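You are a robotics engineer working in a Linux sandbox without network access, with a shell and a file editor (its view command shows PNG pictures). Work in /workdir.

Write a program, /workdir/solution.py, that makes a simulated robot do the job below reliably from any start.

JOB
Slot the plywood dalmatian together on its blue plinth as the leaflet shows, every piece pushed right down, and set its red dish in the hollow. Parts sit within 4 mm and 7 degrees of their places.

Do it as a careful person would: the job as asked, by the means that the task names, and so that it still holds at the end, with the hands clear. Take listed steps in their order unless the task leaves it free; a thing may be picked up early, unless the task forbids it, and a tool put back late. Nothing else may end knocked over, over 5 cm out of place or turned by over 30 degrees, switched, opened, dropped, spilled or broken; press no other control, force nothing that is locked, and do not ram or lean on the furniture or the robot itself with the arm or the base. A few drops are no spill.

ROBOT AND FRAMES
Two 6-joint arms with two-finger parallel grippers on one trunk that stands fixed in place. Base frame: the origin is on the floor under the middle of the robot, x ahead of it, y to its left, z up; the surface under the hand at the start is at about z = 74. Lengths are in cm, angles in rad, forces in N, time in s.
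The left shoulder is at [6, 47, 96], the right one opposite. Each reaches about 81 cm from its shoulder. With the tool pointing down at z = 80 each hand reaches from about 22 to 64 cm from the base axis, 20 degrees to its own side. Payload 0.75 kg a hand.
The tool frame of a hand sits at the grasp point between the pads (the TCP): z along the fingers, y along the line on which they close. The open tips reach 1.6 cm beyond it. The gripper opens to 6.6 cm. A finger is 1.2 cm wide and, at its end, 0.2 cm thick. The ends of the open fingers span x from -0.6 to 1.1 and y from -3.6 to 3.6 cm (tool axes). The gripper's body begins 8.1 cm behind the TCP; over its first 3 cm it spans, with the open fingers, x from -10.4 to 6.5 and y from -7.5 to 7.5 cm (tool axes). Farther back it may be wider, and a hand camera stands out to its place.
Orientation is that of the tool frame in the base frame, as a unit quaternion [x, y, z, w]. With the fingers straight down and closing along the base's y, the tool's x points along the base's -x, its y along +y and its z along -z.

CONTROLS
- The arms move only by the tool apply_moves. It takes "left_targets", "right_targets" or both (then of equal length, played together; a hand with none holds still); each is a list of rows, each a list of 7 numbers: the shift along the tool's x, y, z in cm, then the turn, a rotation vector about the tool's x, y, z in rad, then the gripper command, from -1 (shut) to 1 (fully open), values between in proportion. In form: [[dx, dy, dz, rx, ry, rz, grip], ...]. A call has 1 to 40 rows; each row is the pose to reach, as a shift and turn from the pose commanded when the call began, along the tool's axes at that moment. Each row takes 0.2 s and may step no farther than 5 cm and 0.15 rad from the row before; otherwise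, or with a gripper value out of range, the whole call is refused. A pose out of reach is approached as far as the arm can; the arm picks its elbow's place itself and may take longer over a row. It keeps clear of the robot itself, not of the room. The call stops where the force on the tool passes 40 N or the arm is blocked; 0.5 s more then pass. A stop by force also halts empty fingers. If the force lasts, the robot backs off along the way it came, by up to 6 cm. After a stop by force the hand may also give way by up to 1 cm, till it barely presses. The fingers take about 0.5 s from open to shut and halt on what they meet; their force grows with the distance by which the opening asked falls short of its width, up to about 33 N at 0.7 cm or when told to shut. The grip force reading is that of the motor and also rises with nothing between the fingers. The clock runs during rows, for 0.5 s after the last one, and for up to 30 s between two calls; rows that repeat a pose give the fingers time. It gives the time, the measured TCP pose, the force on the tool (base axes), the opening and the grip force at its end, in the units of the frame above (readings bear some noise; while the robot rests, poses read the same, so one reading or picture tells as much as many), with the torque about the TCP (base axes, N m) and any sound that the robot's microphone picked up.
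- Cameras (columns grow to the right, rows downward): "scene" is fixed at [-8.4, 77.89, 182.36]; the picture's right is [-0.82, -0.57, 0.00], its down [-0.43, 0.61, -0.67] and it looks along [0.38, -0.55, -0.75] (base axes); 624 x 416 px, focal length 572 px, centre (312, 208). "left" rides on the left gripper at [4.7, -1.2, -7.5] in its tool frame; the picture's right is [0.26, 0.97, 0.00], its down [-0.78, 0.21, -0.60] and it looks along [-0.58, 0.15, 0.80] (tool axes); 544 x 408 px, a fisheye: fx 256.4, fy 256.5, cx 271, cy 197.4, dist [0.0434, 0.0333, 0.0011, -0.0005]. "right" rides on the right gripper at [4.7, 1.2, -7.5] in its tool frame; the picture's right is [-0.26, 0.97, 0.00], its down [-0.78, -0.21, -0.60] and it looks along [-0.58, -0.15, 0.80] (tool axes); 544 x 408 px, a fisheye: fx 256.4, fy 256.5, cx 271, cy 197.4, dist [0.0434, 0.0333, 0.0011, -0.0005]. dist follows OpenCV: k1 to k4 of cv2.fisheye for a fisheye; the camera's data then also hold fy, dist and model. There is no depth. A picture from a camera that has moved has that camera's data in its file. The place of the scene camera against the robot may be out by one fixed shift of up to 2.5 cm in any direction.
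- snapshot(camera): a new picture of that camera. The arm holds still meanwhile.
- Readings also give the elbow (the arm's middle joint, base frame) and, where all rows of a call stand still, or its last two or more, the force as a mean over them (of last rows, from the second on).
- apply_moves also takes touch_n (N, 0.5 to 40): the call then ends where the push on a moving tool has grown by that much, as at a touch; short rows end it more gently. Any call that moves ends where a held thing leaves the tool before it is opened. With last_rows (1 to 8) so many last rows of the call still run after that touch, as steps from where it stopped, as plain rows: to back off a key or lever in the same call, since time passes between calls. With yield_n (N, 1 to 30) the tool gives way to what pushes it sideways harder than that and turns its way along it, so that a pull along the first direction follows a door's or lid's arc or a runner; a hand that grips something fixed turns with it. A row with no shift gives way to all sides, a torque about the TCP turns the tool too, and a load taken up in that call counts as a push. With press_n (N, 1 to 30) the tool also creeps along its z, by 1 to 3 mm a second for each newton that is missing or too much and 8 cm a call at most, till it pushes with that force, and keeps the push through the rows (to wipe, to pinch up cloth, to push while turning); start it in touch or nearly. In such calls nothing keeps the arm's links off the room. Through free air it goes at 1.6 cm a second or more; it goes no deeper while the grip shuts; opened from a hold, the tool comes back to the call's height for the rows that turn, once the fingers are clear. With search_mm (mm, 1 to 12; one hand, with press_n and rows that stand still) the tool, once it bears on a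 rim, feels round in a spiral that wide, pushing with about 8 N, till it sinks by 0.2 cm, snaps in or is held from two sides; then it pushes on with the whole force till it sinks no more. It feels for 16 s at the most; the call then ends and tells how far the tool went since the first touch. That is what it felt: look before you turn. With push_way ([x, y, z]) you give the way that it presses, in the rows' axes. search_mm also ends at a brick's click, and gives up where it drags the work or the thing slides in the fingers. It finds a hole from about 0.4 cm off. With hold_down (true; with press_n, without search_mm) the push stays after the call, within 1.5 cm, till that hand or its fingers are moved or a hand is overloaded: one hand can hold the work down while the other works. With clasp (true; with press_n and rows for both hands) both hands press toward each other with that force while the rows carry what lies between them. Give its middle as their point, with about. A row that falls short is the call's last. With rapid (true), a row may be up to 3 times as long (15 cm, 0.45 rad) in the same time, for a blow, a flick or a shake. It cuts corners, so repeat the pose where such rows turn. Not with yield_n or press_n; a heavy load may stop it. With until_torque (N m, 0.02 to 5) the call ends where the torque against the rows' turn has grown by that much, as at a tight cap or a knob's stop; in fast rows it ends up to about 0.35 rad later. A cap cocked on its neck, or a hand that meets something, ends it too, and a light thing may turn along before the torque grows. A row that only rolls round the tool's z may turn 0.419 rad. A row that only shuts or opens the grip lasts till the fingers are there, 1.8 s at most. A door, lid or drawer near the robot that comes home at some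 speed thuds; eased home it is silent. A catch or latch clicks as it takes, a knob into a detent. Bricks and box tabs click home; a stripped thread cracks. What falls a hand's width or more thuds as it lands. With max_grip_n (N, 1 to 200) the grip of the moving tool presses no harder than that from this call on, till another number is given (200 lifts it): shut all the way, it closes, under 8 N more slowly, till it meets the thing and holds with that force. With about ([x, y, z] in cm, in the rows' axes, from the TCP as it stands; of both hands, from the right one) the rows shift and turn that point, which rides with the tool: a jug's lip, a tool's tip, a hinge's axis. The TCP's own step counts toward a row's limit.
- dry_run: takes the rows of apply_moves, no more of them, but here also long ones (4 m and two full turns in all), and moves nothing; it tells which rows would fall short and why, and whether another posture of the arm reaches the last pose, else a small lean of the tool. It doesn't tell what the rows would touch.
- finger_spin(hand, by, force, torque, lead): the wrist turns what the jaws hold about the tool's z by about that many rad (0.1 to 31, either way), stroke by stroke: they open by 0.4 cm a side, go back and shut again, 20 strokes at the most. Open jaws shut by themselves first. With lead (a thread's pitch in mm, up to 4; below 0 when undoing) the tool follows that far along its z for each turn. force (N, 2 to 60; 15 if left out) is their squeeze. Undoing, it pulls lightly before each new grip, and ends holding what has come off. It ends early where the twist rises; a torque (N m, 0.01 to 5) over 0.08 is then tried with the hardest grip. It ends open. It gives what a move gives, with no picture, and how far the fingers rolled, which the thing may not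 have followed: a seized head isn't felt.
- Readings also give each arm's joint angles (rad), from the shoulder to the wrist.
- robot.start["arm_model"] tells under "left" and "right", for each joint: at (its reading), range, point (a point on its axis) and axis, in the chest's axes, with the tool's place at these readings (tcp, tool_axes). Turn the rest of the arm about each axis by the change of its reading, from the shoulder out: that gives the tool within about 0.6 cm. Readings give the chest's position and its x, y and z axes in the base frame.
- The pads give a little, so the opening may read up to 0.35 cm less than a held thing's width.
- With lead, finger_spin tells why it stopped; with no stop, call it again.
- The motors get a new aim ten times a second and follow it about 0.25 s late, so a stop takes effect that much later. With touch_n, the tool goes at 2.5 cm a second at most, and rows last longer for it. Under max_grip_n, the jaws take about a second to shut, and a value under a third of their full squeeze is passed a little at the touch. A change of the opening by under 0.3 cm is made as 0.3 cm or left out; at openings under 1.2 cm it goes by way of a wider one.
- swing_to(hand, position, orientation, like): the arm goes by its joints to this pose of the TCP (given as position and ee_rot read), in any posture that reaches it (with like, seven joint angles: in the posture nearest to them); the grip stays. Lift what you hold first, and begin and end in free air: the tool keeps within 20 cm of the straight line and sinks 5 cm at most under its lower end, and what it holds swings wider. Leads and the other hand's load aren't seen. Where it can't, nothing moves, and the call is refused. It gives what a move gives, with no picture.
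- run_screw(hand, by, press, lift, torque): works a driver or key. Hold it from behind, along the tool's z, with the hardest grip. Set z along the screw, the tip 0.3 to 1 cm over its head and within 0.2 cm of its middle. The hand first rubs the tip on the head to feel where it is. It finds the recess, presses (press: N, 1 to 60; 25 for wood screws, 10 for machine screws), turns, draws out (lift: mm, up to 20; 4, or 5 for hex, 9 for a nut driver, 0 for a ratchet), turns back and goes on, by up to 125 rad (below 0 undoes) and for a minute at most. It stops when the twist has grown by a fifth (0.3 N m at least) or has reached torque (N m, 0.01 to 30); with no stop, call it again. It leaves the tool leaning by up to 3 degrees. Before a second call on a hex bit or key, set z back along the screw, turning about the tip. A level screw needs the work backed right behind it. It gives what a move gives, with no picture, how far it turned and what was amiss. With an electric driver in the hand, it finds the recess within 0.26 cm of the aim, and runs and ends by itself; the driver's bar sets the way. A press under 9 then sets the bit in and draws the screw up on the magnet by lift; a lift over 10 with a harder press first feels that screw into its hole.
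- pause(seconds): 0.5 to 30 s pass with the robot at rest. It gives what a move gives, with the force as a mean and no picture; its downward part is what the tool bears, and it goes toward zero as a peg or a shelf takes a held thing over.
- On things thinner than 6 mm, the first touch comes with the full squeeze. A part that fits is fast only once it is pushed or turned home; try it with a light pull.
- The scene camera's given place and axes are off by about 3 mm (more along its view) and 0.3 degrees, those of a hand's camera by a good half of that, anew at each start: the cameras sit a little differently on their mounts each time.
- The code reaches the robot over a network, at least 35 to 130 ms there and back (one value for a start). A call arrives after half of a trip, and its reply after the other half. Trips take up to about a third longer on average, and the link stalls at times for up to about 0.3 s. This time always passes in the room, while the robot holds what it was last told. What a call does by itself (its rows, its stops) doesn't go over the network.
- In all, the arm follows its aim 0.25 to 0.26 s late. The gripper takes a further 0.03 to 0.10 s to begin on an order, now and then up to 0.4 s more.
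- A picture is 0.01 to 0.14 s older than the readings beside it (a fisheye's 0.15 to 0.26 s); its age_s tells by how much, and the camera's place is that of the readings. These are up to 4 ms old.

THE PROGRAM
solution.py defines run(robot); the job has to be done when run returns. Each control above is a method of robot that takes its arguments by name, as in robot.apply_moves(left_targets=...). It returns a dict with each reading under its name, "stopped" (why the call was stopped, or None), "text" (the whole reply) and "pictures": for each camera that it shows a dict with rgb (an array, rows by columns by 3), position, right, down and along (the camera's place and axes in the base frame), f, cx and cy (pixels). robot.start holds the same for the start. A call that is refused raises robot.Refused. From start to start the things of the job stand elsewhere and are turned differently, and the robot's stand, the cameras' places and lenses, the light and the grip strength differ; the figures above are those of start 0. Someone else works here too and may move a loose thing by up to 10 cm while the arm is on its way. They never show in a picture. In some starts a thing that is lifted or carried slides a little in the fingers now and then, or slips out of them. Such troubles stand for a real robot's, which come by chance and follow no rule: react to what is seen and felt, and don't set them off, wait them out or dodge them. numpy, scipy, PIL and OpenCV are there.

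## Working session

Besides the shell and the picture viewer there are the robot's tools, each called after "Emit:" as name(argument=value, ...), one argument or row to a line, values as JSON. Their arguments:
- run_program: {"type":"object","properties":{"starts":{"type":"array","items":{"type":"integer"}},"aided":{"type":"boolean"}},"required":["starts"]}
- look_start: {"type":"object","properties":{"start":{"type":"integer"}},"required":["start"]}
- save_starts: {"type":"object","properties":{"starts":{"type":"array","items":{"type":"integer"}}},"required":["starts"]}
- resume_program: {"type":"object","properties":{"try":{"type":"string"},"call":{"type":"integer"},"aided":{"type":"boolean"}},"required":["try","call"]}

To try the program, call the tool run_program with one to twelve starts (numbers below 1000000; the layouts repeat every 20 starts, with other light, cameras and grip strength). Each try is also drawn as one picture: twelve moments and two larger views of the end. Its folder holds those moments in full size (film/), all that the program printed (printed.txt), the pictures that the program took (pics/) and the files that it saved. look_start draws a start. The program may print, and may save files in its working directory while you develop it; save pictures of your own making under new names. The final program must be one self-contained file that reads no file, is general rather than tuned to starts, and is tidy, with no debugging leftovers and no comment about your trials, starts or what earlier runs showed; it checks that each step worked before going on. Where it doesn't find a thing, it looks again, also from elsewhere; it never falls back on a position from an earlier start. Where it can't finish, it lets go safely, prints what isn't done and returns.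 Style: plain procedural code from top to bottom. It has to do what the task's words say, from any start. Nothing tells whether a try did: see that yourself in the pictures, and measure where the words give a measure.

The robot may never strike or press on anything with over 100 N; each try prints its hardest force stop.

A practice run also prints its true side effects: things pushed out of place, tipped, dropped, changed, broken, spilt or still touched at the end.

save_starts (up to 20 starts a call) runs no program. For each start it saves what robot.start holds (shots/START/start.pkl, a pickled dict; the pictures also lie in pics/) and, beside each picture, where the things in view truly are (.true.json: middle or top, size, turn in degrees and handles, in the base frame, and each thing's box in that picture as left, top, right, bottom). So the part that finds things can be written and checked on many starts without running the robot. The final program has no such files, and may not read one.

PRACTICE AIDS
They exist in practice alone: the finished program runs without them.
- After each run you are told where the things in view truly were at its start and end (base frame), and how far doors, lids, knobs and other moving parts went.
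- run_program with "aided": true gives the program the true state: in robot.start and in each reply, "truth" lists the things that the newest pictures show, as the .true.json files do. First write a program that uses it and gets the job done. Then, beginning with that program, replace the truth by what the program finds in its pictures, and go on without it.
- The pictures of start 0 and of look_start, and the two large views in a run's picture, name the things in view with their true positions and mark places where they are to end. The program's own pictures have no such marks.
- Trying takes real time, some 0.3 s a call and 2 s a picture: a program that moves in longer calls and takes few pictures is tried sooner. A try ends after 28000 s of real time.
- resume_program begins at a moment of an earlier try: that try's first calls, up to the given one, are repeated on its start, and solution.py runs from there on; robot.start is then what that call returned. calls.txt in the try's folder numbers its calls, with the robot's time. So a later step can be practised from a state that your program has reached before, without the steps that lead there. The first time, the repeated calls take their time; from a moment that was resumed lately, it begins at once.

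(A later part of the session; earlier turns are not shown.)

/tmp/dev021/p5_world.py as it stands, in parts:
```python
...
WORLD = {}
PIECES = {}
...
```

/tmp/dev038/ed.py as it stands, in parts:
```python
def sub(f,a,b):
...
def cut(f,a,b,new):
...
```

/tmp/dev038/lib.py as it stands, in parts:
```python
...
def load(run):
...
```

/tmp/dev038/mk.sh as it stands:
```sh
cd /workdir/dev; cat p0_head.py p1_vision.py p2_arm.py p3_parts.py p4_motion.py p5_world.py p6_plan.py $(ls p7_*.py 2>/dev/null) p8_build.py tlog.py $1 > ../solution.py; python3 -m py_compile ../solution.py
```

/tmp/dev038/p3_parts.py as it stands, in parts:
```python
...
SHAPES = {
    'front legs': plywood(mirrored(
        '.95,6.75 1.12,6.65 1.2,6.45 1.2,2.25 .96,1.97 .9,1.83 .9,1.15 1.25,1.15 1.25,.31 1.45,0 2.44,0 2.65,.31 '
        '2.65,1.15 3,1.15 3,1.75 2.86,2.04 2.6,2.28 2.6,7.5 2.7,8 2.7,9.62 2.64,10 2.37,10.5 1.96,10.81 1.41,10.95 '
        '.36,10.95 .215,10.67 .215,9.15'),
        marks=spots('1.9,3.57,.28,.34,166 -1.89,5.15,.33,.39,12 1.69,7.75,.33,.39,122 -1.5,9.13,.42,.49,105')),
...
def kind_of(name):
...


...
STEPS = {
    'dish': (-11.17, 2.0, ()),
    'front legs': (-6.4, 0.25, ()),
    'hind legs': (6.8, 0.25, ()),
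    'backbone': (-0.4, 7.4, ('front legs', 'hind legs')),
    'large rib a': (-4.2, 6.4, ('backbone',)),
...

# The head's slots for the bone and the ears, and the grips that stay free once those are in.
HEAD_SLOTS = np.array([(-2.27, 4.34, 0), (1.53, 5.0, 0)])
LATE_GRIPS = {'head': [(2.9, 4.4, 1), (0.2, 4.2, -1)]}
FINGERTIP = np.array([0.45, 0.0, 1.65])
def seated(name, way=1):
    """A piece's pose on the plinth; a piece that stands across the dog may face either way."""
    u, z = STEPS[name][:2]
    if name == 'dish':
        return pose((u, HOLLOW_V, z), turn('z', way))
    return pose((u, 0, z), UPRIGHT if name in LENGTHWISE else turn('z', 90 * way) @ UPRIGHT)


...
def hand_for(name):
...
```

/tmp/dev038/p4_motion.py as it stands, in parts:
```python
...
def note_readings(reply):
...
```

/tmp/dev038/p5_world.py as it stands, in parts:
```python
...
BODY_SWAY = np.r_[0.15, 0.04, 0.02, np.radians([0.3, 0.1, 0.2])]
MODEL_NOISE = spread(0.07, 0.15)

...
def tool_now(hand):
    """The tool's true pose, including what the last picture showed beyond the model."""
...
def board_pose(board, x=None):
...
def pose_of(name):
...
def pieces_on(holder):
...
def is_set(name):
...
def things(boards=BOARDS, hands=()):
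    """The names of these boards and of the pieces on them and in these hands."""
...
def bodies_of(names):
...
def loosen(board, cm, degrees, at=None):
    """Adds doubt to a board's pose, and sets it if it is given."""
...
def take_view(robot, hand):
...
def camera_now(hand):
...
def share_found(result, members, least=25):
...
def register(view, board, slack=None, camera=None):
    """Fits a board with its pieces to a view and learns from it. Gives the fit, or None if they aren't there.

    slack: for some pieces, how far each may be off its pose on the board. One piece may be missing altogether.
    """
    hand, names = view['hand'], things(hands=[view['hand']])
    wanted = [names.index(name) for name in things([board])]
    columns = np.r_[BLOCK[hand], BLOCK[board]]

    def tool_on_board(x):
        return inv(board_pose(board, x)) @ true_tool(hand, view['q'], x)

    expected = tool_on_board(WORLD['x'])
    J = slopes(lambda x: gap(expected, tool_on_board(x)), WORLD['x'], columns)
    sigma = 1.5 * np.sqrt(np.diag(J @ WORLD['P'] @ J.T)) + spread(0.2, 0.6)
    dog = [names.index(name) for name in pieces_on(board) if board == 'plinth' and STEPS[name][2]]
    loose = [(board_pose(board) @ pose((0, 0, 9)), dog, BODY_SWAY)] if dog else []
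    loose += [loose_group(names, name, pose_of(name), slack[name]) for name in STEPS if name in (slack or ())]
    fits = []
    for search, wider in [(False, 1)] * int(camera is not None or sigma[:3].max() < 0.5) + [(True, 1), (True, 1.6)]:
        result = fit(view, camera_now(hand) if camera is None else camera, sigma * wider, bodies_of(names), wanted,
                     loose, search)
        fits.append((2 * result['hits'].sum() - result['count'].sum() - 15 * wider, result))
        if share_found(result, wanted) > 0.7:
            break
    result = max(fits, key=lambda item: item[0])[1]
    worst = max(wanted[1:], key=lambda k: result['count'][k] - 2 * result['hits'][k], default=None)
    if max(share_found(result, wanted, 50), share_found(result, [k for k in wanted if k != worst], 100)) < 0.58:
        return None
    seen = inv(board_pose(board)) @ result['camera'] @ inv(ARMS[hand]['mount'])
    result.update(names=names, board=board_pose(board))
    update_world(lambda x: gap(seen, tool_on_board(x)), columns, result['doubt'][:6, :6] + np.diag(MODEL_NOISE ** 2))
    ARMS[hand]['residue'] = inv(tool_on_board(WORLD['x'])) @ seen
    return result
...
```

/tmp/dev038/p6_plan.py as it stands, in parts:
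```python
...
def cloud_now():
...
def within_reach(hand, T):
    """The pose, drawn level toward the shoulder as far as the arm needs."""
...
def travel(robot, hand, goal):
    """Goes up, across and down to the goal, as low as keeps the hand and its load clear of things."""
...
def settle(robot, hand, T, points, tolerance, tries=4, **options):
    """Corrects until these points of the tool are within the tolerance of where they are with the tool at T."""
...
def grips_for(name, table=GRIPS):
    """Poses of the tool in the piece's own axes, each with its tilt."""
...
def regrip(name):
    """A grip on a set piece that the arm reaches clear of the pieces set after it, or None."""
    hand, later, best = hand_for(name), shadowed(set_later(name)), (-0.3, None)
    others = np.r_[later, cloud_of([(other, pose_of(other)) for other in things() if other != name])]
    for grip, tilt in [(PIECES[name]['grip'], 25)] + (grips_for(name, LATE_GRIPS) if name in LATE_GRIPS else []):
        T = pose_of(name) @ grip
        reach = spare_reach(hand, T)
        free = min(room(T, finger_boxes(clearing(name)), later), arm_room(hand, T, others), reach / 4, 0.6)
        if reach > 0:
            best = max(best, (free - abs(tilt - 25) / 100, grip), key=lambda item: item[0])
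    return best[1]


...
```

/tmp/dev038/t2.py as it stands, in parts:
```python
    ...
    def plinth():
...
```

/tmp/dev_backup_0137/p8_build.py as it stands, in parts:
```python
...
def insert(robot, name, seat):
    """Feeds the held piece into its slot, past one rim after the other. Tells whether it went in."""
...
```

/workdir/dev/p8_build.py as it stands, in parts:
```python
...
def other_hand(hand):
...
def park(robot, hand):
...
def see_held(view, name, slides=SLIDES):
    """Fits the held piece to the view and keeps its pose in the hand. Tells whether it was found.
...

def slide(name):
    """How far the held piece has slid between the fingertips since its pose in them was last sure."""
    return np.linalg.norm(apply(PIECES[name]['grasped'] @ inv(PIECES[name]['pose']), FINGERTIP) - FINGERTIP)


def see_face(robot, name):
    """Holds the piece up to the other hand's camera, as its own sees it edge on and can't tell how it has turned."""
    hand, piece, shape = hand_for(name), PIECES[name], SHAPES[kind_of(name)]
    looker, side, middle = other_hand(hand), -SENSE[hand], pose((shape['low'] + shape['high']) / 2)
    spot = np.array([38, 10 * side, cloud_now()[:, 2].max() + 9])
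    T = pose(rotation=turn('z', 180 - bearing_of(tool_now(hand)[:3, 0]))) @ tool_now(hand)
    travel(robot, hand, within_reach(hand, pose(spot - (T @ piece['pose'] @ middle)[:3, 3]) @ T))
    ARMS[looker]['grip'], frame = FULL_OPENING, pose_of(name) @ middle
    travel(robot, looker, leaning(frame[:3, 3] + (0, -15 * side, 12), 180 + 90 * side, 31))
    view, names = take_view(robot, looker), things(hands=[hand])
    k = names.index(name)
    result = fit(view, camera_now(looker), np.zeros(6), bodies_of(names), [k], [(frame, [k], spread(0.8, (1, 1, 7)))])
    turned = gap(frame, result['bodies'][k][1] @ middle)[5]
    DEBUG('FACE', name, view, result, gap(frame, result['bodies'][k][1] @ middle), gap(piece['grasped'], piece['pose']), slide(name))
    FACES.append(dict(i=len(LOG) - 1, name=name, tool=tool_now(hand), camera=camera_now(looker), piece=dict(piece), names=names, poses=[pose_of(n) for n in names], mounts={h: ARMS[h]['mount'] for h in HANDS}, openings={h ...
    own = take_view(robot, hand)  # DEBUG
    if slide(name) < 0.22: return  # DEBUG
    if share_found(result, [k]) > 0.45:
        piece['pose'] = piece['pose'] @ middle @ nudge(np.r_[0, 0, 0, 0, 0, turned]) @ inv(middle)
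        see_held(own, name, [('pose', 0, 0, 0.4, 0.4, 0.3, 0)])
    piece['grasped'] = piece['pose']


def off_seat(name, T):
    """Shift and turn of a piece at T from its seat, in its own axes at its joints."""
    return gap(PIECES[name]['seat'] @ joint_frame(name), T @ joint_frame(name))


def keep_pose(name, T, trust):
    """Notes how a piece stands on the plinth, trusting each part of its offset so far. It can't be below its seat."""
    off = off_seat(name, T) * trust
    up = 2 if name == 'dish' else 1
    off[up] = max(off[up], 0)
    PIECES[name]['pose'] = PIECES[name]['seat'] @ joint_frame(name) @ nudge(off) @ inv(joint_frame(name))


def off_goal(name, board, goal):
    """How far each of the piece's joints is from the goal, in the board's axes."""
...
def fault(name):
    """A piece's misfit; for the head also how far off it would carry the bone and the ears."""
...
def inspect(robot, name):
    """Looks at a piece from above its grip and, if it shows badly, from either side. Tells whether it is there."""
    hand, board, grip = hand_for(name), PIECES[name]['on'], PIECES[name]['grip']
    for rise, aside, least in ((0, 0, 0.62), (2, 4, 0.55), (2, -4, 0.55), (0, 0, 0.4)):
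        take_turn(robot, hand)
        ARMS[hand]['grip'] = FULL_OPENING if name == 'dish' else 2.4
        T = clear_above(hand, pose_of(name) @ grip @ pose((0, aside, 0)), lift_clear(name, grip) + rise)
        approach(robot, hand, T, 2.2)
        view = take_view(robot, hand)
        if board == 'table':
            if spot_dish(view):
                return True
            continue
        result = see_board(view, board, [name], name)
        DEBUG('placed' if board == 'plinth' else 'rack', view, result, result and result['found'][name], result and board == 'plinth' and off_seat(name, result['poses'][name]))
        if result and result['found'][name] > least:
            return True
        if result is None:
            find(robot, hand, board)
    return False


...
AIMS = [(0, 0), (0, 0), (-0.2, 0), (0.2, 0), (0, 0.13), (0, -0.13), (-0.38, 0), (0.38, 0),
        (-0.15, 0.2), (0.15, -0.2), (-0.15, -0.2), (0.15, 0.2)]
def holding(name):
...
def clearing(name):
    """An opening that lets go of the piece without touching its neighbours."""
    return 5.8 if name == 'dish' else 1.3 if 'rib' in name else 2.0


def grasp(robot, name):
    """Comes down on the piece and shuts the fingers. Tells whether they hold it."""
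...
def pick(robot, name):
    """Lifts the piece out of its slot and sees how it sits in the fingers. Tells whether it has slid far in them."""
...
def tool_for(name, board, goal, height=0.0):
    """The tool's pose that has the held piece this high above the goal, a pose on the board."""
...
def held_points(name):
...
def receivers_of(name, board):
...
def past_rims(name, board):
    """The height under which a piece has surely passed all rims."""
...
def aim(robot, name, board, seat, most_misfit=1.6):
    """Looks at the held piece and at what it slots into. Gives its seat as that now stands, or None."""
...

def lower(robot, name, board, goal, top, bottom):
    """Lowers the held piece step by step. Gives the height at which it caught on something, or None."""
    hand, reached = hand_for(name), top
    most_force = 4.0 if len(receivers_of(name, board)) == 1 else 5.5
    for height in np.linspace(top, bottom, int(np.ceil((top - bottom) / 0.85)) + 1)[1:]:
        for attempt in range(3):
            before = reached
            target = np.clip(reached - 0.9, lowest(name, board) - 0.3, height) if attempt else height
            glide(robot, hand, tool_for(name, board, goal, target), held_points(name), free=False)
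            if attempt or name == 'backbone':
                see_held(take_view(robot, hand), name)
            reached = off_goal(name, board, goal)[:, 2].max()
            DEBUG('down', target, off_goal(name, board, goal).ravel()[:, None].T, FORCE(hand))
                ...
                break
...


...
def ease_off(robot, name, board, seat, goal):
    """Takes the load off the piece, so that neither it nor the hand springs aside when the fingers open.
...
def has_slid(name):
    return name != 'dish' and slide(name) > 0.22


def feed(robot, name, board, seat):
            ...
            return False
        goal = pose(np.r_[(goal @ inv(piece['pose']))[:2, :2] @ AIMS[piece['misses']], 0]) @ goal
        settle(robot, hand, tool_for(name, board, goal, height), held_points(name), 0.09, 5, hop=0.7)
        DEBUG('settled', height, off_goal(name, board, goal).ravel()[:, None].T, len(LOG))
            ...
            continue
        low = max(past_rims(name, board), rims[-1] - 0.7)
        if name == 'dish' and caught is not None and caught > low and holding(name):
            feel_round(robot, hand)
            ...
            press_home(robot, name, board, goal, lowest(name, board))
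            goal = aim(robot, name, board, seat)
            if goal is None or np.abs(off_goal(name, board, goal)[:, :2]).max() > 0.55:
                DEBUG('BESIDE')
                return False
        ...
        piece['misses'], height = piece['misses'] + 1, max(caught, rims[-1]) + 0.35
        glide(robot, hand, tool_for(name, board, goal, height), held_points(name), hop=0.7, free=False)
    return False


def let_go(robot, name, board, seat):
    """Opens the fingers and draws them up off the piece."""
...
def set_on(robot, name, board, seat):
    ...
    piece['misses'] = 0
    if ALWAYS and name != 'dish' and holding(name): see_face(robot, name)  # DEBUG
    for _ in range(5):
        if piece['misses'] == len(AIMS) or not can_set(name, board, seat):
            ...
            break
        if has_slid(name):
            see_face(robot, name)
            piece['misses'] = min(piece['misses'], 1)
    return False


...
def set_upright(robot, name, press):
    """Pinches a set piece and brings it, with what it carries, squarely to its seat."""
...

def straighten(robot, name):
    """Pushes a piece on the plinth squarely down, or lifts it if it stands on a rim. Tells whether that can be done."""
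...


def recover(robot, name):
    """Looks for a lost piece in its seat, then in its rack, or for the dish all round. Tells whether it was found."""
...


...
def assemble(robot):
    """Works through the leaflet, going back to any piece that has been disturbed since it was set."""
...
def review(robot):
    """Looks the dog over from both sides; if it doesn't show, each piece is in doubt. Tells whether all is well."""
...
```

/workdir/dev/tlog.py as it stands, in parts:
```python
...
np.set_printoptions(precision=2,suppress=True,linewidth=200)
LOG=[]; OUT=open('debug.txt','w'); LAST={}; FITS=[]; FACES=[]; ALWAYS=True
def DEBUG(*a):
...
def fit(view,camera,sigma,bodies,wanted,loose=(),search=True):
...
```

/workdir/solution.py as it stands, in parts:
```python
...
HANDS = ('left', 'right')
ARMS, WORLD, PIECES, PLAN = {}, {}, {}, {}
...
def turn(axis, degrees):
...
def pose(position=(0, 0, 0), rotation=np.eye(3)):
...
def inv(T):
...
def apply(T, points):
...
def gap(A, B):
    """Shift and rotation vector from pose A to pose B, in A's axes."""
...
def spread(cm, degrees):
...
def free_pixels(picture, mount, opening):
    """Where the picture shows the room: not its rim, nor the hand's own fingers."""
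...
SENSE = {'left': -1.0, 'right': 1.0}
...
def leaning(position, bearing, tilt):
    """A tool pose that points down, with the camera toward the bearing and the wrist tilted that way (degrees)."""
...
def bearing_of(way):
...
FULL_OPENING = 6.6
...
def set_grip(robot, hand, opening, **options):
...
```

```bash
cd /workdir; cat > /tmp/e2.py <<'E'
import sys; sys.path.insert(0,'/workdir/dev')
from ed import *
f='p8_build.py'
cut(f,'def slide(name):','def off_seat(','''def slide(name):
    """How far the held piece has slid between the pads since its pose in them was last sure."""
    moved = apply(PIECES[name]['grasped'] @ inv(PIECES[name]['pose']), FINGERTIP) - FINGERTIP
    return np.hypot(moved[0], moved[2])


def see_face(robot, name):
    """Holds the piece up to the other hand's camera, since its own sees it edge on. Tells whether it has turned."""
    hand, piece, shape = hand_for(name), PIECES[name], SHAPES[kind_of(name)]
    looker, side, middle = other_hand(hand), -SENSE[hand], pose((shape['low'] + shape['high']) / 2)
    spot = np.array([38, 10 * side, cloud_now()[:, 2].max() + 9])
    T = pose(rotation=turn('z', 180 - bearing_of(tool_now(hand)[:3, 0]))) @ tool_now(hand)
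    travel(robot, hand, within_reach(hand, pose(spot - (T @ piece['pose'] @ middle)[:3, 3]) @ T))
    ARMS[looker]['grip'], frame = FULL_OPENING, pose_of(name) @ middle
    travel(robot, looker, leaning(frame[:3, 3] + (0, -15 * side, 12), 180 + 90 * side, 31))
    view, camera, names = take_view(robot, looker), camera_now(looker), things(hands=[hand])
    view['free'] &= free_pixels(view['picture'], inv(tool_now(hand)) @ camera, ARMS[hand]['opening'])
    k = names.index(name)
    result = fit(view, camera, np.zeros(6), bodies_of(names), [k], [(frame, [k], spread(0.8, (1, 1, 7)))])
    turned = np.degrees(gap(frame, result['bodies'][k][1] @ middle)[5]) * (share_found(result, [k]) > 0.55)
    DEBUG('FACE', name, view, result, gap(frame, result['bodies'][k][1] @ middle), gap(piece['grasped'], piece['pose']), slide(name))
    FACES.append(dict(i=len(LOG) - 1, name=name, tool=tool_now(hand), camera=camera_now(looker), piece=dict(piece), names=names, poses=[pose_of(n) for n in names], mounts={h: ARMS[h]['mount'] for h in HANDS}, openings={h: ARMS[h]['opening'] for h in HANDS}, world=(WORLD['front'], WORLD['back'])))  # DEBUG
    piece['pose'] = piece['pose'] @ middle @ pose(rotation=turn('z', turned)) @ inv(middle)
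    see_held(take_view(robot, hand), name, [('pose', 0, 0, 0.4, 0.4, 0.3, 0)])
    piece['grasped'] = piece['pose']
    park(robot, looker)
    return abs(turned) > 1.5


''')
sub(f,'''    """Notes how a piece stands on the plinth, trusting each part of its offset so far. It can't be below its seat."""
    off = off_seat(name, T) * trust
''','''    """Notes how a piece stands on the plinth. A small offset is trusted only so far, and none is below the seat."""
    off = off_seat(name, T)
    off *= trust if np.linalg.norm(off[:3]) < 0.55 else 1
''')
sub(f,'''    """Looks at a piece from above its grip and, if it shows badly, from either side. Tells whether it is there."""
    hand, board, grip = hand_for(name), PIECES[name]['on'], PIECES[name]['grip']
    for rise, aside, least in ((0, 0, 0.62), (2, 4, 0.55), (2, -4, 0.55), (0, 0, 0.4)):
''','''    """Looks at a piece from above its grip and from either side, till it shows well. Tells whether it is there.

    How high a set plywood piece stands shows only from the side.
    """
    hand, board, grip = hand_for(name), PIECES[name]['on'], PIECES[name]['grip']
    looks = [(0, 0, 0.62), (1, 5 * SENSE[hand], 0.58), (2, -5 * SENSE[hand], 0.55), (0, 0, 0.4)]
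    for rise, aside, least in looks[is_set(name) and name != 'dish':]:
''')
sub(f,'''    return 5.8 if name == 'dish' else 1.3 if 'rib' in name else 2.0''','''    if name == 'dish':
        return 5.8
    return 1.3 if 'rib' in name or ('legs' in name and is_set('backbone')) else 2.0''')
sub(f,'''slide(name) > 0.22''','''slide(name) > 0.18''')
sub(f,'''def lower(robot,''','''def off_aim(name, goal, offset):
    """The goal, shifted level by an offset along the held piece and across it."""
    return pose(np.r_[(goal @ inv(PIECES[name]['pose']))[:2, :2] @ offset, 0]) @ goal


def lower(robot,''')
sub(f,'''        goal = pose(np.r_[(goal @ inv(piece['pose']))[:2, :2] @ AIMS[piece['misses']], 0]) @ goal
''','''        goal = off_aim(name, goal, AIMS[piece['misses']])
''')
sub(f,'''        low = max(past_rims(name, board), rims[-1] - 0.7)
''','''        low = max(past_rims(name, board), rims[-1] - 0.7 if name != 'backbone' or piece['misses'] > 1 else 0)
''')
sub(f,'''            goal = aim(robot, name, board, seat)
            if goal is None or np.abs(off_goal(name, board, goal)[:, :2]).max() > 0.55:
''','''            seen = aim(robot, name, board, seat, np.inf)
            gone = seen is None and any(PIECES[other]['amiss'] for other in receivers_of(name, board))
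            goal = goal if seen is None else seen
            if gone or not holding(name) or np.abs(off_goal(name, board, goal)[:, :2]).max() > 0.55:
''')
sub(f,'''hop=0.7, free=False)
    return False
''','''hop=0.7, free=False)
        if piece['misses'] == 5:
            break
    return False
''')
sub(f,'''    if ALWAYS and name != 'dish' and holding(name): see_face(robot, name)  # DEBUG
''','')
sub(f,'''        if has_slid(name):
            see_face(robot, name)
            piece''','''        if (has_slid(name) or (piece['misses'] == 5 and name != 'dish')) and see_face(robot, name):
            piece''')
cut(f,'def straighten(','def recover(','''def feel_in(robot, name):
    """Pinches a piece that has come up with others standing on it, and feels it back down into its slots."""
    hand, seat = hand_for(name), PIECES[name]['seat']
    height = off_goal(name, 'plinth', seat)[:, 2].max() + 0.2
    if not grasp(robot, name):
        return
    for offset in AIMS[1:]:
        goal = off_aim(name, seat, offset)
        settle(robot, hand, tool_for(name, 'plinth', goal, height), held_points(name), 0.09, 5, free=False)
        caught = lower(robot, name, 'plinth', goal, height, 0)
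        if caught is None or caught < max(height - 0.7, 0.5):
            break
    ease_off(robot, name, 'plinth', seat, seat)
    let_go(robot, name, 'plinth', seat)
    for other in pieces_on('plinth'):
        PIECES[other]['pose'] = PIECES[other]['seat']


def straighten(robot, name):
    """Pushes a piece on the plinth squarely down, or lifts it if it stands on a rim. Tells whether that can be done."""
    piece, grip = PIECES[name], regrip(name)
    height = off_goal(name, 'plinth', piece['seat'])[:, 2].max()
    lift = name in ('dish', 'bone') or height > past_rims(name, 'plinth')
    DEBUG('STRAIGHTEN', name, off_seat(name, piece['pose']), fault(name), lift, grip is not None and grip[:3, 3])
    if grip is None:
        return False
    piece['grip'] = grip
    set_grip(robot, hand_for(name), clearing(name))
    if (lift or 'legs' in name) and any(name in STEPS[other][2] for other in pieces_on('plinth')):
        feel_in(robot, name)
    elif lift:
        pick(robot, name)
    else:
        set_upright(robot, name, height > 0.12)
    return True


''')
sub('p3_parts.py','''# The head's slots for the bone and the ears, and the grips that stay free once those are in.''','''# The head's slots for the bone and the ears, and the grips that stay free once other pieces are slotted in.''')
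sub('p3_parts.py','''LATE_GRIPS = {'head': [(2.9, 4.4, 1), (0.2, 4.2, -1)]}''','''LATE_GRIPS = {'head': [(2.9, 4.4, 1), (0.2, 4.2, -1)], 'front legs': [(1.8, 9.5, 1)], 'hind legs': [(2.1, 8.9, 1)]}''')
sub('p6_plan.py','''    for grip, tilt in [(PIECES[name]['grip'], 25)] + (grips_for(name, LATE_GRIPS) if name in LATE_GRIPS else []):''','''    grips = [] if 'legs' in name and is_set('backbone') else [(PIECES[name]['grip'], 25)]
    for grip, tilt in grips + (grips_for(name, LATE_GRIPS) if name in LATE_GRIPS else []):''')
g='p5_world.py'
sub(g,'''MODEL_NOISE =''','''DOG_ADRIFT = np.r_[0.4, 0.4, 0.8, np.radians([2, 4, 2])]
MODEL_NOISE =''')
sub(g,'''One piece may be missing altogether.
''','''One piece may be missing altogether,
    and the dog may have come out of the plinth.
''')
cut(g,'''    fits = []
    for search, wider in''','''    result = max(fits''','''    legs = [names.index(name) for name in pieces_on(board) if 'legs' in name]
    adrift = [(board_pose(board) @ pose((0, 0, 3)), legs + dog, DOG_ADRIFT)]
    fits, near = [], camera is not None or sigma[:3].max() < 0.5
    tries = [(False, 1, [])] * int(near) + [(True, 1, [])] + [(True, 1, adrift)] * bool(dog) + [(True, 1.6, [])]
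    for search, wider, extra in tries:
        result = fit(view, camera_now(hand) if camera is None else camera, sigma * wider, bodies_of(names), wanted,
                     extra + loose, search)
        fits.append((2 * result['hits'].sum() - result['count'].sum() - 15 * wider - 40 * len(extra), result))
        if extra: DEBUG('  ADRIFT?', view, [(round(s), round(share_found(r, wanted[:1]), 2)) for s, r in fits], [gap(pose_of(names[k]), result['bodies'][k][1])[:3] for k in legs])
        if share_found(result, wanted) > 0.7 and result['hits'][wanted[0]] > 0.5 * result['count'][wanted[0]] - 5:
            break
''')
sub('tlog.py',"; ALWAYS=True","")
E
python3 /tmp/e2.py; sh dev/mk.sh t4.py; python3 -c "
import ast;ast.parse(open('/workdir/solution.py').read())"; ls runs/038_start142/*.pkl | head -30; ls dev; grep -n "#####" runs/038_start142/debug.txt runs/038_start147/debug.txt | cut -d: -f1,3 | tr '\n' ';'
```

```text
runs/038_start142/fits.pkl
runs/038_start142/log.pkl
runs/038_start142/state_143.pkl
runs/038_start142/state_169.pkl
runs/038_start142/state_18.pkl
runs/038_start142/state_192.pkl
runs/038_start142/state_239.pkl
runs/038_start142/state_277.pkl
runs/038_start142/state_310.pkl
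runs/038_start142/state_353.pkl
runs/038_start142/state_386.pkl
runs/038_start142/state_429.pkl
runs/038_start142/state_467.pkl
runs/038_start142/state_503.pkl
base0.py
downs.py
drift.py
ed.py
ev.py
faces.py
feas.py
feas2.py
held.py
jl.py
kin.py
lib.py
mk.sh
names.py
off.py
p0_head.py
p1_vision.py
p2_arm.py
p3_parts.py
p4_motion.py
p5_world.py
p6_plan.py
p7_push.py
p8_build.py
pushes.py
refit.py
refit2.py
replay.py
reshow.py
rows.py
show.py
simpush.py
slides.py
sum.sh
t1.py
t10.py
t2.py
t3.py
t4.py
t5.py
t6.py
t7.py
t8.py
t9.py
tbase.py
tlog.py
twist.py
view.py
runs/038_start142/debug.txt:##### dish 18;runs/038_start142/debug.txt:##### front legs 143;runs/038_start142/debug.txt:##### hind legs 169;runs/038_start142/debug.txt:##### backbone 192;runs/038_start142/debug.txt:##### large rib a 239;runs/038_start142/debug.txt:##### large rib b 277;runs/038_start142/debug.txt:##### large rib c 310;runs/038_start142/debug.txt:##### small rib a 353;runs/038_start142/debug.txt:##### small rib b 386;runs/038_start142/debug.txt:##### collar 429;runs/038_start142/debug.txt:##### rump 467;runs/038_start142/debug.txt:##### tail 503;runs/038_start147/debug.txt:##### dish 18;runs/038_start147/debug.txt:##### front legs 99;runs/038_start147/debug.txt:##### hind legs 122;runs/038_start147/debug.txt:##### backbone 156;runs/038_start147/debug.txt:##### large rib a 213;runs/038_start147/debug.txt:##### large rib b 265;runs/038_start147/debug.txt:##### large rib c 302;runs/038_start147/debug.txt:##### small rib a 351;runs/038_start147/debug.txt:##### small rib b 378;runs/038_start147/debug.txt:##### collar 409;runs/038_start147/debug.txt:##### rump 436;runs/038_start147/debug.txt:##### tail 508;runs/038_start147/debug.txt:##### hind legs 692;runs/038_start147/debug.txt:##### tail 697;runs/038_start147/debug.txt:#####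 head 700;runs/038_start147/debug.txt:##### dish 846;
```

```bash
cd /workdir; grep -l "state_" dev/t*.py; cat dev/t9.py | head -30; cat dev/mk.sh; sed -n '428,431p' runs/038_start142/calls.txt
```

```text
dev/t10.py
dev/t4.py
dev/t9.py

def STEP(name): DEBUG('#####',name,len(LOG)-1)
def main(robot):
    D='/workdir/runs/026_start18/'
    a,w,p=pickle.load(open(D+'state_508.pkl','rb')); ARMS.update(a); WORLD.update(w); PIECES.update(p)
    L=pickle.load(open(D+'log.pkl','rb')); F=pickle.load(open(D+'fits.pkl','rb'))
    i=[k for k in (533,546) if abs(L[k][1]['left_position'][2]-robot.start['left_position'][2])<0.1][0]
    way=best_way('ears'); f=[f for f in F if f['i']==528][0]
    held=inv(f['camera']@inv(f['mount']))@f['bodies'][f['wanted'][0]][1]
    PIECES['ears'].update(grip=way['grip'],seat=way['seat'],on='left',pose=held,grasped=held,misses=1)
    note_readings(robot.start); LAST.update(robot.start)
    for h in HANDS: ARMS[h]['command']=L[i+1][2][h]
    ARMS['left']['grip']=0; WORLD['hand']='left'
    DEBUG('resume',i,gap(inv(held),way['grip']))
    for _ in range(2): see_board(take_view(robot,'left'),'plinth')
    if i==533:
        DEBUG('aim',aim(robot,'ears','plinth',way['seat'],0.95)); regain(robot,'left','plinth',7)
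    assemble(robot); review(robot)
    for hand in HANDS: park(robot,hand)
    DEBUG('DONE',undone())
cd /workdir/dev; cat p0_head.py p1_vision.py p2_arm.py p3_parts.py p4_motion.py p5_world.py p6_plan.py $(ls p7_*.py 2>/dev/null) p8_build.py tlog.py $1 > ../solution.py; python3 -m py_compile ../solution.py
428 821.9 s apply_moves
429 822.0 s snapshot
430 832.0 s apply_moves
431 839.9 s apply_moves
```

```bash
cd /workdir; cat > dev/t11.py <<'E'

def STEP(name): DEBUG('#####',name,len(LOG)-1)
def main(robot):
    # (run, call, state before the trouble, state at the call, piece to inspect, last piece to set)
    for run_,call,before,name,last in [('038_start142',429,386,'small rib b','collar'),('038_start147',508,436,'rump','tail'),('039_start142',241,241,'backbone','large rib a')]:
        D=f'/workdir/runs/{run_}/'; L=pickle.load(open(D+'log.pkl','rb'))
        r=[x[1] for x in L[:call+1] if 'left_position' in x[1]][-1]
        if np.abs(np.subtract(r['left_position']+r['right_position'],list(robot.start['left_position'])+list(robot.start['right_position']))).max()<0.3: break
    a,w,p=pickle.load(open(D+f'state_{call}.pkl','rb')); ARMS.update(a); PIECES.update(p)
    WORLD.update(pickle.load(open(D+f'state_{before}.pkl','rb'))[1]); WORLD['hand']=w['hand']
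    WORLD['x'][24:]=w['x'][24:]; loosen('plinth',0.2,0.5)
    for h in HANDS: ARMS[h]['residue']=np.eye(4)
    for n in pieces_on('plinth'): PIECES[n].update(pose=PIECES[n]['seat'],amiss=False)
    note_readings(robot.start); LAST.update(robot.start); PIECES[name]['done']=False
    DEBUG('resume',run_)
    global undone
    order=list(STEPS); full=undone
    undone=lambda:[n for n in full() if order.index(n)<=order.index(last)]
    assemble(robot); review(robot)
    for hand in HANDS: park(robot,hand)
    DEBUG('DONE',undone())
E
sh dev/mk.sh t11.py
```

```text
(no output)
```

Emit:
resume_program(
  try="038_start142",
  call=429,
  aided=true,
)

```text
start 142: the program ran to its end; ended at 1241 s after 202 calls; force stops 0; side effects: none; picture: runs/040_start142/film.png
truly, at the start (base frame, cm): blue dog plinth middle [49.5, 0.3, 75.4], turned -98.0 degrees; hind legs middle [56.8, 38.7, 80.7], turned -90.0 degrees; front legs middle [56.8, 30.5, 80.7], turned -90.0 degrees; rump middle [56.8, 23.3, 77.9], turned -90.0 degrees; large rib middle [49.3, 38.6, 78.2], turned -90.0 degrees; small rib middle [49.3, 30.7, 77.4], turned -90.0 degrees; large rib middle [49.3, 23.4, 78.2], turned -90.0 degrees; black ears middle [41.8, 38.7, 77.3], turned -90.0 degrees; large rib middle [41.8, 30.4, 78.2], turned -90.0 degrees; small rib middle [41.8, 23.3, 77.4], turned -90.0 degrees; backbone middle [57.7, -30.4, 78.4], turned -89.0 degrees; dog head middle [50.1, -24.3, 78.5], turned -89.0 degrees; dog tail middle [50.3, -32.7, 78.5], turned -89.0 degrees; red collar middle [50.4, -39.0, 77.7], turned -89.0 degrees; plywood bone middle [42.6, -24.5, 76.7], turned -89.0 degrees; toy dog dish middle [43.7, -35.7, 76.4], turned -89.0 degrees
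truly, at the end (base frame, cm): blue dog plinth middle [41.9, -0.1, 75.4], turned 17.0 degrees; hind legs middle [48.3, 1.9, 81.1], turned -73.0 degrees; front legs middle [35.7, -2.0, 81.1], turned -73.0 degrees; rump middle [56.4, 23.3, 77.9], turned -91.0 degrees; large rib middle [37.8, -1.4, 84.8], turned 103.0 degrees; small rib middle [44.1, 0.6, 85.2], turned 107.0 degrees; large rib middle [39.9, -0.7, 84.8], turned -73.0 degrees; black ears middle [41.5, 38.8, 77.3], turned -91.0 degrees; large rib middle [42.0, -0.1, 84.8], turned -73.0 degrees; small rib middle [46.2, 1.2, 85.2], turned 107.0 degrees; backbone middle [41.5, -0.3, 86.0], turned 17.0 degrees; dog head middle [50.0, -24.4, 78.5], turned -90.0 degrees; dog tail middle [50.0, -32.8, 78.5], turned -90.0 degrees; red collar middle [33.5, -2.7, 89.1], turned -73.0 degrees; plywood bone middle [42.5, -24.4, 76.7], turned -90.0 degrees; toy dog dish middle [32.1, -6.5, 77.4], turned -49.0 degrees
```

```bash
cd /workdir; grep -vE "^   shove|refit" runs/040_start142/debug.txt | sed 's/  */ /g' | cut -c1-190 | head -120
```

```text
resume 038_start142
##### small rib b 0
 ADRIFT? #2 [(1255, np.float64(0.11)), (1422, np.float64(0.96))] [array([-0.56, 1.1 , -0.19]), array([-0.42, 1.14, -0.2 ])]
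 AMISS front legs #2 0.99 [-0.42 1.14 -0.2 -0.15 -0.45 -0.05]
 AMISS hind legs #2 0.96 [-0.56 1.1 -0.19 -0.29 -0.82 0.01]
 AMISS backbone #2 0.97 [ 0.23 1.13 -0.48 0.13 0.61 -0.1 ]
 AMISS large rib a #2 0.98 [ 0.43 1.13 0.2 0.17 0.96 -0.04]
 AMISS large rib b #2 0.83 [-0.44 1.13 -0.2 0.11 0.63 -0.06]
 AMISS large rib c #2 0.97 [-0.46 1.13 -0.21 -0.08 0.98 -0.04]
 AMISS small rib a #2 0.99 [0.48 1.12 0.2 0.07 0.29 0.03]
placed #2 [1533/1590] 0.97 [-0.5 1.07 -0.24 -0.5 -0.51 -0. ]
STRAIGHTEN small rib b [-0.5 1.07 -0.24 -0.5 -0.51 -0. ] 3.01 True [-1.64 4.29 0. ]
at grip [ 0.1 -0.2 0.18 0.43 0.48 0.05]
opening 0.29
 held #10 [24/24] 0 1.00 [ 0.03 0.02 -0.01 0. -0.02 0.21]
##### small rib b 10
 held #12 [26/26] 0 1.00 [ 0.04 0.02 -0. -0.05 -0.09 0.27]
 AMISS front legs #12 0.96 [-0.41 1.14 -0.2 -0.11 -0.28 -0.15]
 AMISS hind legs #12 0.99 [-0.55 1.1 -0.17 -0.38 -1.15 0.08]
 AMISS backbone #12 0.97 [ 0.26 1.13 -0.48 0.05 0.74 -0.17]
 AMISS large rib a #12 0.97 [ 0.42 1.13 0.22 0.21 0.82 -0.23]
 AMISS large rib b #12 0.99 [-0.45 1.13 -0.21 -0.23 0.94 0.13]
 AMISS large rib c #12 1.00 [-0.46 1.13 -0.22 -0.09 0.59 0.09]
 AMISS small rib a #12 0.76 [ 0.48 1.11 0.22 0.06 0.64 -0.04]
 RECEIVER AMISS #12
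 held #16 [27/27] 0 1.00 [ 0.04 0.02 0. -0.09 -0.15 0.26]
 AMISS front legs #16 0.96 [-0.41 1.13 -0.21 -0.05 -0.44 -0.16]
 AMISS hind legs #16 1.00 [-0.55 1.09 -0.16 -0.43 -1.32 0.12]
 AMISS backbone #16 0.96 [ 0.25 1.13 -0.47 -0.05 0.76 -0.22]
 AMISS large rib a #16 0.97 [ 0.42 1.13 0.22 0.22 0.92 -0.33]
 AMISS large rib b #16 0.99 [-0.44 1.13 -0.22 -0.32 0.79 0.2 ]
 AMISS large rib c #16 0.99 [-0.47 1.13 -0.23 -0.06 0.72 0.17]
 AMISS small rib a #16 0.82 [ 0.48 1.11 0.22 -0.04 0.37 -0.07]
 RECEIVER AMISS #16
 held #20 [28/28] 0 1.00 [ 0.04 0.02 0. -0.12 -0.2 0.32]
 AMISS front legs #20 0.97 [-0.41 1.13 -0.21 -0.05 -0.34 -0.12]
 AMISS hind legs #20 0.99 [-0.55 1.09 -0.16 -0.45 -1.29 0.11]
 AMISS backbone #20 0.95 [ 0.26 1.13 -0.47 -0.04 0.76 -0.27]
 AMISS large rib a #20 0.97 [ 0.42 1.14 0.22 0.26 0.89 -0.37]
 AMISS large rib b #20 1.00 [-0.45 1.13 -0.22 -0.38 0.92 0.28]
 AMISS large rib c #20 0.99 [-0.47 1.12 -0.23 -0.05 0.73 0.19]
 AMISS small rib a #20 0.83 [ 0.48 1.11 0.23 -0.11 0.52 -0.09]
 RECEIVER AMISS #20
 held #24 [30/31] 0 0.97 [ 0.04 0.02 0. -0.14 -0.25 0.33]
 AMISS front legs #24 0.97 [-0.41 1.13 -0.21 -0.02 -0.3 -0.1 ]
 AMISS hind legs #24 0.98 [-0.55 1.09 -0.16 -0.47 -1.21 0.13]
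 AMISS backbone #24 0.96 [ 0.25 1.13 -0.47 -0.05 0.74 -0.32]
 AMISS large rib a #24 0.96 [ 0.42 1.14 0.22 0.28 0.87 -0.38]
 AMISS large rib b #24 0.99 [-0.45 1.13 -0.22 -0.37 0.9 0.33]
 AMISS large rib c #24 1.00 [-0.48 1.12 -0.23 -0.04 0.71 0.22]
 AMISS small rib a #24 0.88 [ 0.48 1.11 0.23 -0.02 0.83 -0.1 ]
 RECEIVER AMISS #24
 held #28 [32/34] 0.04 0.91 [ 0.1 -0.52 -0.03 -0. -0.1 1.05]
 AMISS front legs #28 0.94 [-0.4 1.13 -0.22 -0. -0.22 -0.1 ]
 AMISS hind legs #28 0.98 [-0.55 1.09 -0.15 -0.45 -1.25 0.13]
 AMISS backbone #28 0.96 [ 0.26 1.12 -0.47 -0.17 0.72 -0.3 ]
 AMISS large rib a #28 0.98 [ 0.42 1.14 0.23 0.22 0.83 -0.49]
 AMISS large rib b #28 0.99 [-0.45 1.14 -0.22 -0.37 0.87 0.36]
 AMISS large rib c #28 0.99 [-0.47 1.12 -0.22 -0.12 0.67 0.34]
 AMISS small rib a #28 0.79 [ 0.48 1.1 0.23 -0.03 0.79 -0.13]
 RECEIVER AMISS #28
FACE small rib b #33 [72/79] [ 0. 0.34 0.25 -0.12 -0.2 -4.06] [ 0.1 -0.52 -0.03 -0. -0.1 1.05] 0.54
 held #34 [37/38] 0 0.98 [-0.04 -0.5 -0.03 -0.08 -0.21 -3. ]
PUT BACK small rib b
 held #37 [31/36] 0 0.88 [-0.01 -0. -0.01 0.04 -0.02 -0.08]
 dog #37 [193/195] [] [[0.05 0.24 3.35]] []
 held #39 [29/35] 0 0.84 [-0.03 -0.02 -0. 0.08 -0.03 -0.27]
 dog #39 [162/164] [] [[ 0.04 -0.18 1.35]] []
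settled 1.55 [[ 0.12 -0.01 1.54]] 42
down 0.77 [[ 0.1 -0.06 0.95]] [-1.8, 1.1, 7.2]
down 0.00 [[ 0.1 -0.05 0.17]] [-0.1, -1.3, 2.3]
press [[ 0.19 -0.02 -0.24]] [-2.8, 1.3, 10.1]
 held #45 [12/12] 0 1.00 [-0.03 -0.02 -0. 0.08 -0.04 -0.27]
 dog #45 [120/122] [] [[ 0.18 0.01 -0.22]] []
relaxed [[ 0.15 0.01 -0.05]] [4.0, -1.8, -3.3]
##### front legs 50
 AMISS front legs #52 0.99 [-0.4 1.02 -0.2 -0.4 -0.92 -0.18]
 AMISS hind legs #52 0.96 [-0.55 1.1 -0.16 -0.57 -1.22 0.08]
 AMISS backbone #52 0.97 [ 0.24 1.12 -0.48 -0.05 0.67 -0.11]
 AMISS large rib a #52 0.97 [ 0.42 1.14 0.22 0.25 0.28 -0.41]
 AMISS large rib b #52 0.97 [-0.45 1.14 -0.21 -0.28 0.21 0.28]
 AMISS large rib c #52 0.95 [-0.48 1.13 -0.22 -0.24 0.05 0.24]
 AMISS small rib a #52 0.94 [ 0.49 1.11 0.23 0.09 0.52 -0.16]
placed #52 [1333/1388] 0.99 [-0.4 1.02 -0.2 -0.4 -0.92 -0.18]
STRAIGHTEN front legs [-0.4 1.02 -0.2 -0.4 -0.92 -0.18] 2.82 True [-2.09 11.19 0. ]
at grip [-0.01 0.16 -0.05 0.08 0.04 -0.53]
down 0.61 [[ 0.03 -0.14 0.77 0.02 -0.14 0.76]] [-0.2, 0.5, 5.4]
down 0.00 [[ 0.05 -0.3 0.7 0.02 -0.3 0.72]] [-1.1, 1.6, 10.3]
down 0.61 [[-0.13 0.02 0.57 -0.14 0.02 0.54]] [-1.8, 2.5, 4.7]
down 0.00 [[-0.28 -0.12 0.28 -0.34 -0.12 0.26]] [-1.6, 1.3, 6.9]
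relaxed [[-0.18 -0.22 0.36 -0.23 -0.22 0.37]] [4.6, -7.6, -2.1]
##### front legs 71
placed #73 [1348/1465] 1.00 [ 0.02 -0.16 0.1 0.18 -0.9 -0.4 ]
##### small rib b 73
===== small rib b (25, 10.8, array([1.64, 4.29, 0. ])) 950.00 74
rack #76 [203/356] 0.97 False
at grip [ 0.06 0.1 -0.1 0.05 0.37 0.15]
opening 0.29
 held #81 [27/29] 0 0.91 [-0.07 0.04 -0.01 0.03 -0.01 -0.47]
##### small rib b 81
 held #83 [28/31] 0.08 0.84 [ 0.28 -0.14 -0.03 0.04 -0.02 4.83]
 ADRIFT? #83 [(1136, np.float64(0.19)), (1139, np.float64(0.19)), (1216, np.float64(0.83))] [array([-0.17, 0.9 , -0.23]), array([ 0.07, 0.21, -0.26])]
 AMISS hind legs #83 0.88 [-0.19 0.9 -0.25 2.84 0.97 0.76]
 AMISS backbone #83 0.96 [-0.24 0.56 -0.15 -0.31 1.41 3.43]
 AMISS large rib a #83 0.96 [ 0.05 0.15 -0.19 -2.72 -4.94 -0.26]
 AMISS large rib b #83 0.97 [-0.1 0.21 0.22 2.83 1.69 0.39]
 AMISS large rib c #83 1.00 [-0.17 0.55 0.28 3.61 1.66 0.59]
 AMISS small rib a #83 0.98 [ 0.21 0.66 -0.29 -3.28 1.5 -0.64]
 RECEIVER AMISS #83
 held #87 [29/32] 0 0.92 [ 0.28 -0.15 -0.03 0.04 -0.02 4.8 ]
 AMISS hind legs #87 0.93 [-0.19 0.9 -0.26 2.85 0.76 0.82]
 AMISS backbone #87 0.95 [-0.2 0.51 -0.15 -0.42 1.41 3.59]
 AMISS large rib a #87 0.95 [ 0.03 0.09 -0.17 -2.83 -4.99 -0.21]
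 AMISS large rib c #87 1.00 [-0.18 0.53 0.24 3.46 1.52 0.64]
 AMISS small rib a #87 0.94 [ 0.2 0.66 -0.25 -3.38 1.48 -0.67]
 RECEIVER AMISS #87
 held #91 [31/32] 0 0.98 [ 0.25 -0.13 -0.03 0.04 -0.03 4.62]
 AMISS hind legs #91 0.93 [-0.2 0.89 -0.27 2.87 0.89 0.82]
 AMISS backbone #91 0.95 [-0.15 0.24 -0.11 -0.35 1.42 2.18]
 AMISS large rib a #91 0.97 [ 0.01 0.06 -0.16 -2.91 -4.95 -0.16]
```

```bash
cd /workdir; grep -vE "^   shove|refit|AMISS (large|small|back|front|hind)|held" runs/040_start142/debug.txt | sed 's/  */ /g' | cut -c1-190 | awk '/RECEIVER AMISS #91/{f=1} f' | head -70;  python3 /tmp/tr.py 040_start142 54 74 backbone "front legs" "hind legs" | cut -c1-200
```

```text
54 P[41.8, -0.1, 75.4] y17 t0 | back -0.17 +0.47 87.1 y1 t0 | fron -6.15 +0.42 82.3 y-1 t0 | hind 7.04 +0.46 82.3 y-1 t0  [0.3, -1.2, 2.1]
55 P[41.8, -0.1, 75.4] y17 t0 | back -0.17 +0.47 87.1 y1 t0 | fron -6.15 +0.42 82.3 y-1 t0 | hind 7.04 +0.46 82.3 y-1 t0  [1.3, -1.3, 2.1]
56 P[41.8, -0.1, 75.4] y17 t0 | back 0.02 +0.41 87.2 y1 t0 | fron -6.05 +0.39 82.3 y-2 t1 | hind 7.17 +0.53 82.3 y-1 t1  [1.7, -1.2, 5.3]
57 P[41.8, -0.1, 75.4] y17 t0 | back -0.32 +0.31 87.2 y2 t0 | fron -6.33 +0.16 82.4 y-2 t0 | hind 6.85 +0.52 82.3 y0 t1  [-3.6, 6.0, 0.2]
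58 P[41.8, -0.1, 75.4] y17 t0 | back -0.35 +0.21 87.2 y2 t1 | fron -6.36 +0.06 82.4 y-1 t0 | hind 6.95 +0.49 82.3 y0 t1  [4.5, -4.1, -0.7]
59 P[41.8, -0.1, 75.4] y17 t0 | back -0.48 +0.15 87.0 y3 t1 | fron -6.42 -0.13 82.0 y-1 t1 | hind 6.85 +0.52 82.3 y0 t2  [-0.2, 0.5, 5.4]
60 P[41.8, -0.1, 75.4] y17 t0 | back -0.51 +0.05 86.9 y3 t2 | fron -6.42 -0.13 81.9 y-1 t1 | hind 6.82 +0.42 82.3 y0 t2  [-1.1, 1.6, 10.3]
61 P[41.8, -0.1, 75.4] y17 t0 | back -0.51 +0.05 87.1 y3 t1 | fron -6.45 -0.22 82.2 y-1 t1 | hind 6.73 +0.45 82.3 y1 t2  [0.3, -0.7, -2.4]
62 P[41.8, -0.1, 75.4] y17 t0 | back -0.48 +0.15 87.1 y3 t1 | fron -6.39 -0.03 82.2 y0 t1 | hind 6.85 +0.52 82.3 y1 t1  [1.7, -5.0, -1.3]
63 P[41.8, -0.1, 75.4] y17 t0 | back -0.60 +0.08 86.9 y3 t2 | fron -6.42 -0.13 81.8 y0 t1 | hind 6.73 +0.45 82.3 y1 t2  [-1.8, 2.5, 4.7]
64 P[41.8, -0.1, 75.4] y17 t0 | back -0.79 -0.18 86.7 y2 t4 | fron -6.54 -0.20 81.4 y0 t3 | hind 6.67 +0.26 82.3 y1 t4  [-1.6, 1.3, 6.9]
65 P[41.8, -0.1, 75.4] y17 t0 | back -0.79 -0.18 86.7 y1 t4 | fron -6.54 -0.20 81.5 y0 t3 | hind 6.64 +0.17 82.4 y1 t4  [2.8, -6.0, -1.5]
66 P[41.8, -0.1, 75.4] y17 t0 | back -0.79 -0.18 86.8 y0 t4 | fron -6.51 -0.10 81.5 y0 t3 | hind 6.64 +0.17 82.4 y1 t4  [3.4, -6.3, -0.9]
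67 P[41.8, -0.1, 75.4] y17 t0 | back -0.73 +0.01 86.8 y1 t3 | fron -6.51 -0.10 81.5 y0 t2 | hind 6.67 +0.26 82.3 y1 t3  [3.0, -8.5, -2.0]
68 P[41.8, -0.1, 75.4] y17 t0 | back -0.73 +0.01 86.8 y2 t3 | fron -6.51 -0.10 81.6 y0 t2 | hind 6.67 +0.26 82.3 y1 t3  [4.3, -8.0, -1.8]
69 P[41.8, -0.1, 75.4] y17 t0 | back -0.73 +0.01 86.8 y2 t3 | fron -6.51 -0.10 81.6 y0 t2 | hind 6.70 +0.36 82.3 y1 t2  [4.6, -7.6, -2.1]
70 P[41.8, -0.1, 75.4] y17 t0 | back -0.99 +0.20 86.5 y2 t5 | fron -6.61 -0.07 81.1 y0 t3 | hind 6.60 +0.39 82.3 y1 t4  [3.3, -5.4, -0.1]
71 P[41.8, -0.1, 75.4] y17 t0 | back -1.11 +0.13 86.5 y1 t5 | fron -6.68 +0.05 81.1 y0 t4 | hind 6.48 +0.32 82.3 y1 t4  [0.0, 0.3, -3.2]
72 P[41.8, -0.1, 75.4] y17 t0 | back -1.11 +0.13 86.5 y1 t5 | fron -6.68 +0.05 81.1 y0 t4 | hind 6.48 +0.32 82.3 y1 t4  [0.0, -0.4, 1.7]
74 P[41.8, -0.1, 75.4] y17 t0 | back -1.11 +0.13 86.5 y1 t5 | fron -6.68 +0.05 81.1 y0 t4 | hind 6.48 +0.32 82.3 y1 t4  [-6.5, 5.0, -1.1]
```

```bash
cd /workdir; grep -vE "^   shove|refit|AMISS (large|small|back|front|hind)|held" runs/040_start142/debug.txt | sed 's/  */ /g' | cut -c1-190 | awk '/AMISS #91/{f=1} f' | head -60;  python3 /tmp/tr.py 040_start142 100 135 backbone "front legs" "hind legs" | cut -c1-200 | tail -18
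```

```text
110 P[41.9, -0.1, 75.4] y17 t0 | back -0.15 -0.16 86.0 y0 t0 | fron -6.29 -0.06 81.1 y-1 t2 | hind 6.96 -0.14 81.1 y-1 t2  [-0.2, 2.0, 5.2]
111 P[41.9, -0.1, 75.4] y17 t0 | back -0.44 -0.07 86.0 y0 t0 | fron -6.39 -0.03 81.1 y0 t0 | hind 6.77 -0.08 81.1 y0 t0  [-2.4, 1.5, 1.6]
113 P[41.9, -0.1, 75.4] y17 t0 | back -0.50 -0.27 86.1 y-2 t1 | fron -6.39 -0.03 81.1 y0 t0 | hind 6.81 -0.30 81.3 y0 t3  [1.5, -0.2, 2.8]
114 P[41.9, -0.1, 75.4] y17 t0 | back -0.43 -0.39 86.1 y-2 t1 | fron -6.39 -0.03 81.1 y0 t1 | hind 6.78 -0.40 81.3 y0 t4  [0.4, -0.6, 4.5]
115 P[41.9, -0.1, 75.4] y17 t0 | back -0.44 -0.07 86.0 y0 t0 | fron -6.48 -0.00 81.1 y0 t0 | hind 6.77 -0.08 81.1 y0 t0  [2.9, -2.5, 1.9]
116 P[41.9, -0.1, 75.4] y17 t0 | back -0.37 -0.20 86.0 y-1 t0 | fron -6.39 -0.03 81.1 y0 t1 | hind 6.84 -0.21 81.2 y0 t1  [-5.4, 6.3, 2.6]
117 P[41.9, -0.1, 75.4] y17 t0 | back -0.15 -0.48 86.1 y-1 t1 | fron -6.23 -0.19 81.2 y-1 t3 | hind 6.90 -0.33 81.3 y-1 t4  [1.5, 0.0, 11.3]
119 P[41.9, -0.1, 75.4] y17 t0 | back -0.41 +0.02 86.0 y0 t0 | fron -6.39 -0.03 81.1 y0 t0 | hind 6.80 +0.01 81.1 y0 t0  [-1.3, 0.4, 1.9]
121 P[41.9, -0.1, 75.4] y17 t0 | back -0.41 +0.02 86.0 y0 t0 | fron -6.39 -0.03 81.1 y0 t0 | hind 6.80 +0.01 81.1 y0 t0  [0.9, -1.0, -3.1]
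123 P[41.9, -0.1, 75.4] y17 t0 | back -0.41 +0.02 86.0 y0 t0 | fron -6.39 -0.03 81.1 y0 t0 | hind 6.80 +0.01 81.1 y0 t0  [3.5, -6.1, 1.9]
124 P[41.9, -0.1, 75.4] y17 t0 | back -0.41 +0.02 86.0 y0 t0 | fron -6.39 -0.03 81.1 y0 t0 | hind 6.80 +0.01 81.1 y0 t0  [2.7, -4.9, 0.7]
127 P[41.9, -0.1, 75.4] y17 t0 | back -0.41 +0.02 86.0 y0 t0 | fron -6.39 -0.03 81.1 y0 t0 | hind 6.80 +0.01 81.1 y0 t0  [2.6, -4.0, 0.1]
128 P[41.9, -0.1, 75.4] y17 t0 | back -0.41 +0.02 86.0 y0 t0 | fron -6.39 -0.03 81.1 y0 t0 | hind 6.80 +0.01 81.1 y0 t0  [1.0, -0.8, 2.0]
130 P[41.9, -0.1, 75.4] y17 t0 | back -0.41 +0.02 86.0 y0 t0 | fron -6.39 -0.03 81.1 y0 t0 | hind 6.80 +0.01 81.1 y0 t0  [0.6, -1.2, 2.1]
132 P[41.9, -0.1, 75.4] y17 t0 | back -0.41 +0.02 86.0 y0 t0 | fron -6.39 -0.03 81.1 y0 t0 | hind 6.80 +0.01 81.1 y0 t0  [0.4, -1.9, 1.8]
133 P[41.9, -0.1, 75.4] y17 t0 | back -0.41 +0.02 86.0 y0 t0 | fron -6.39 -0.03 81.1 y0 t0 | hind 6.80 +0.01 81.1 y0 t0  [-0.9, 0.1, 1.4]
134 P[41.9, -0.1, 75.4] y17 t0 | back -0.51 +0.05 86.0 y0 t0 | fron -6.48 -0.00 81.1 y0 t0 | hind 6.80 +0.01 81.1 y0 t0  [1.2, -2.3, 2.7]
135 P[41.9, -0.1, 75.4] y17 t0 | back -0.51 +0.05 86.0 y0 t0 | fron -6.48 -0.00 81.1 y0 t1 | hind 6.71 +0.04 81.1 y0 t1  [0.3, -0.7, 2.2]
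```

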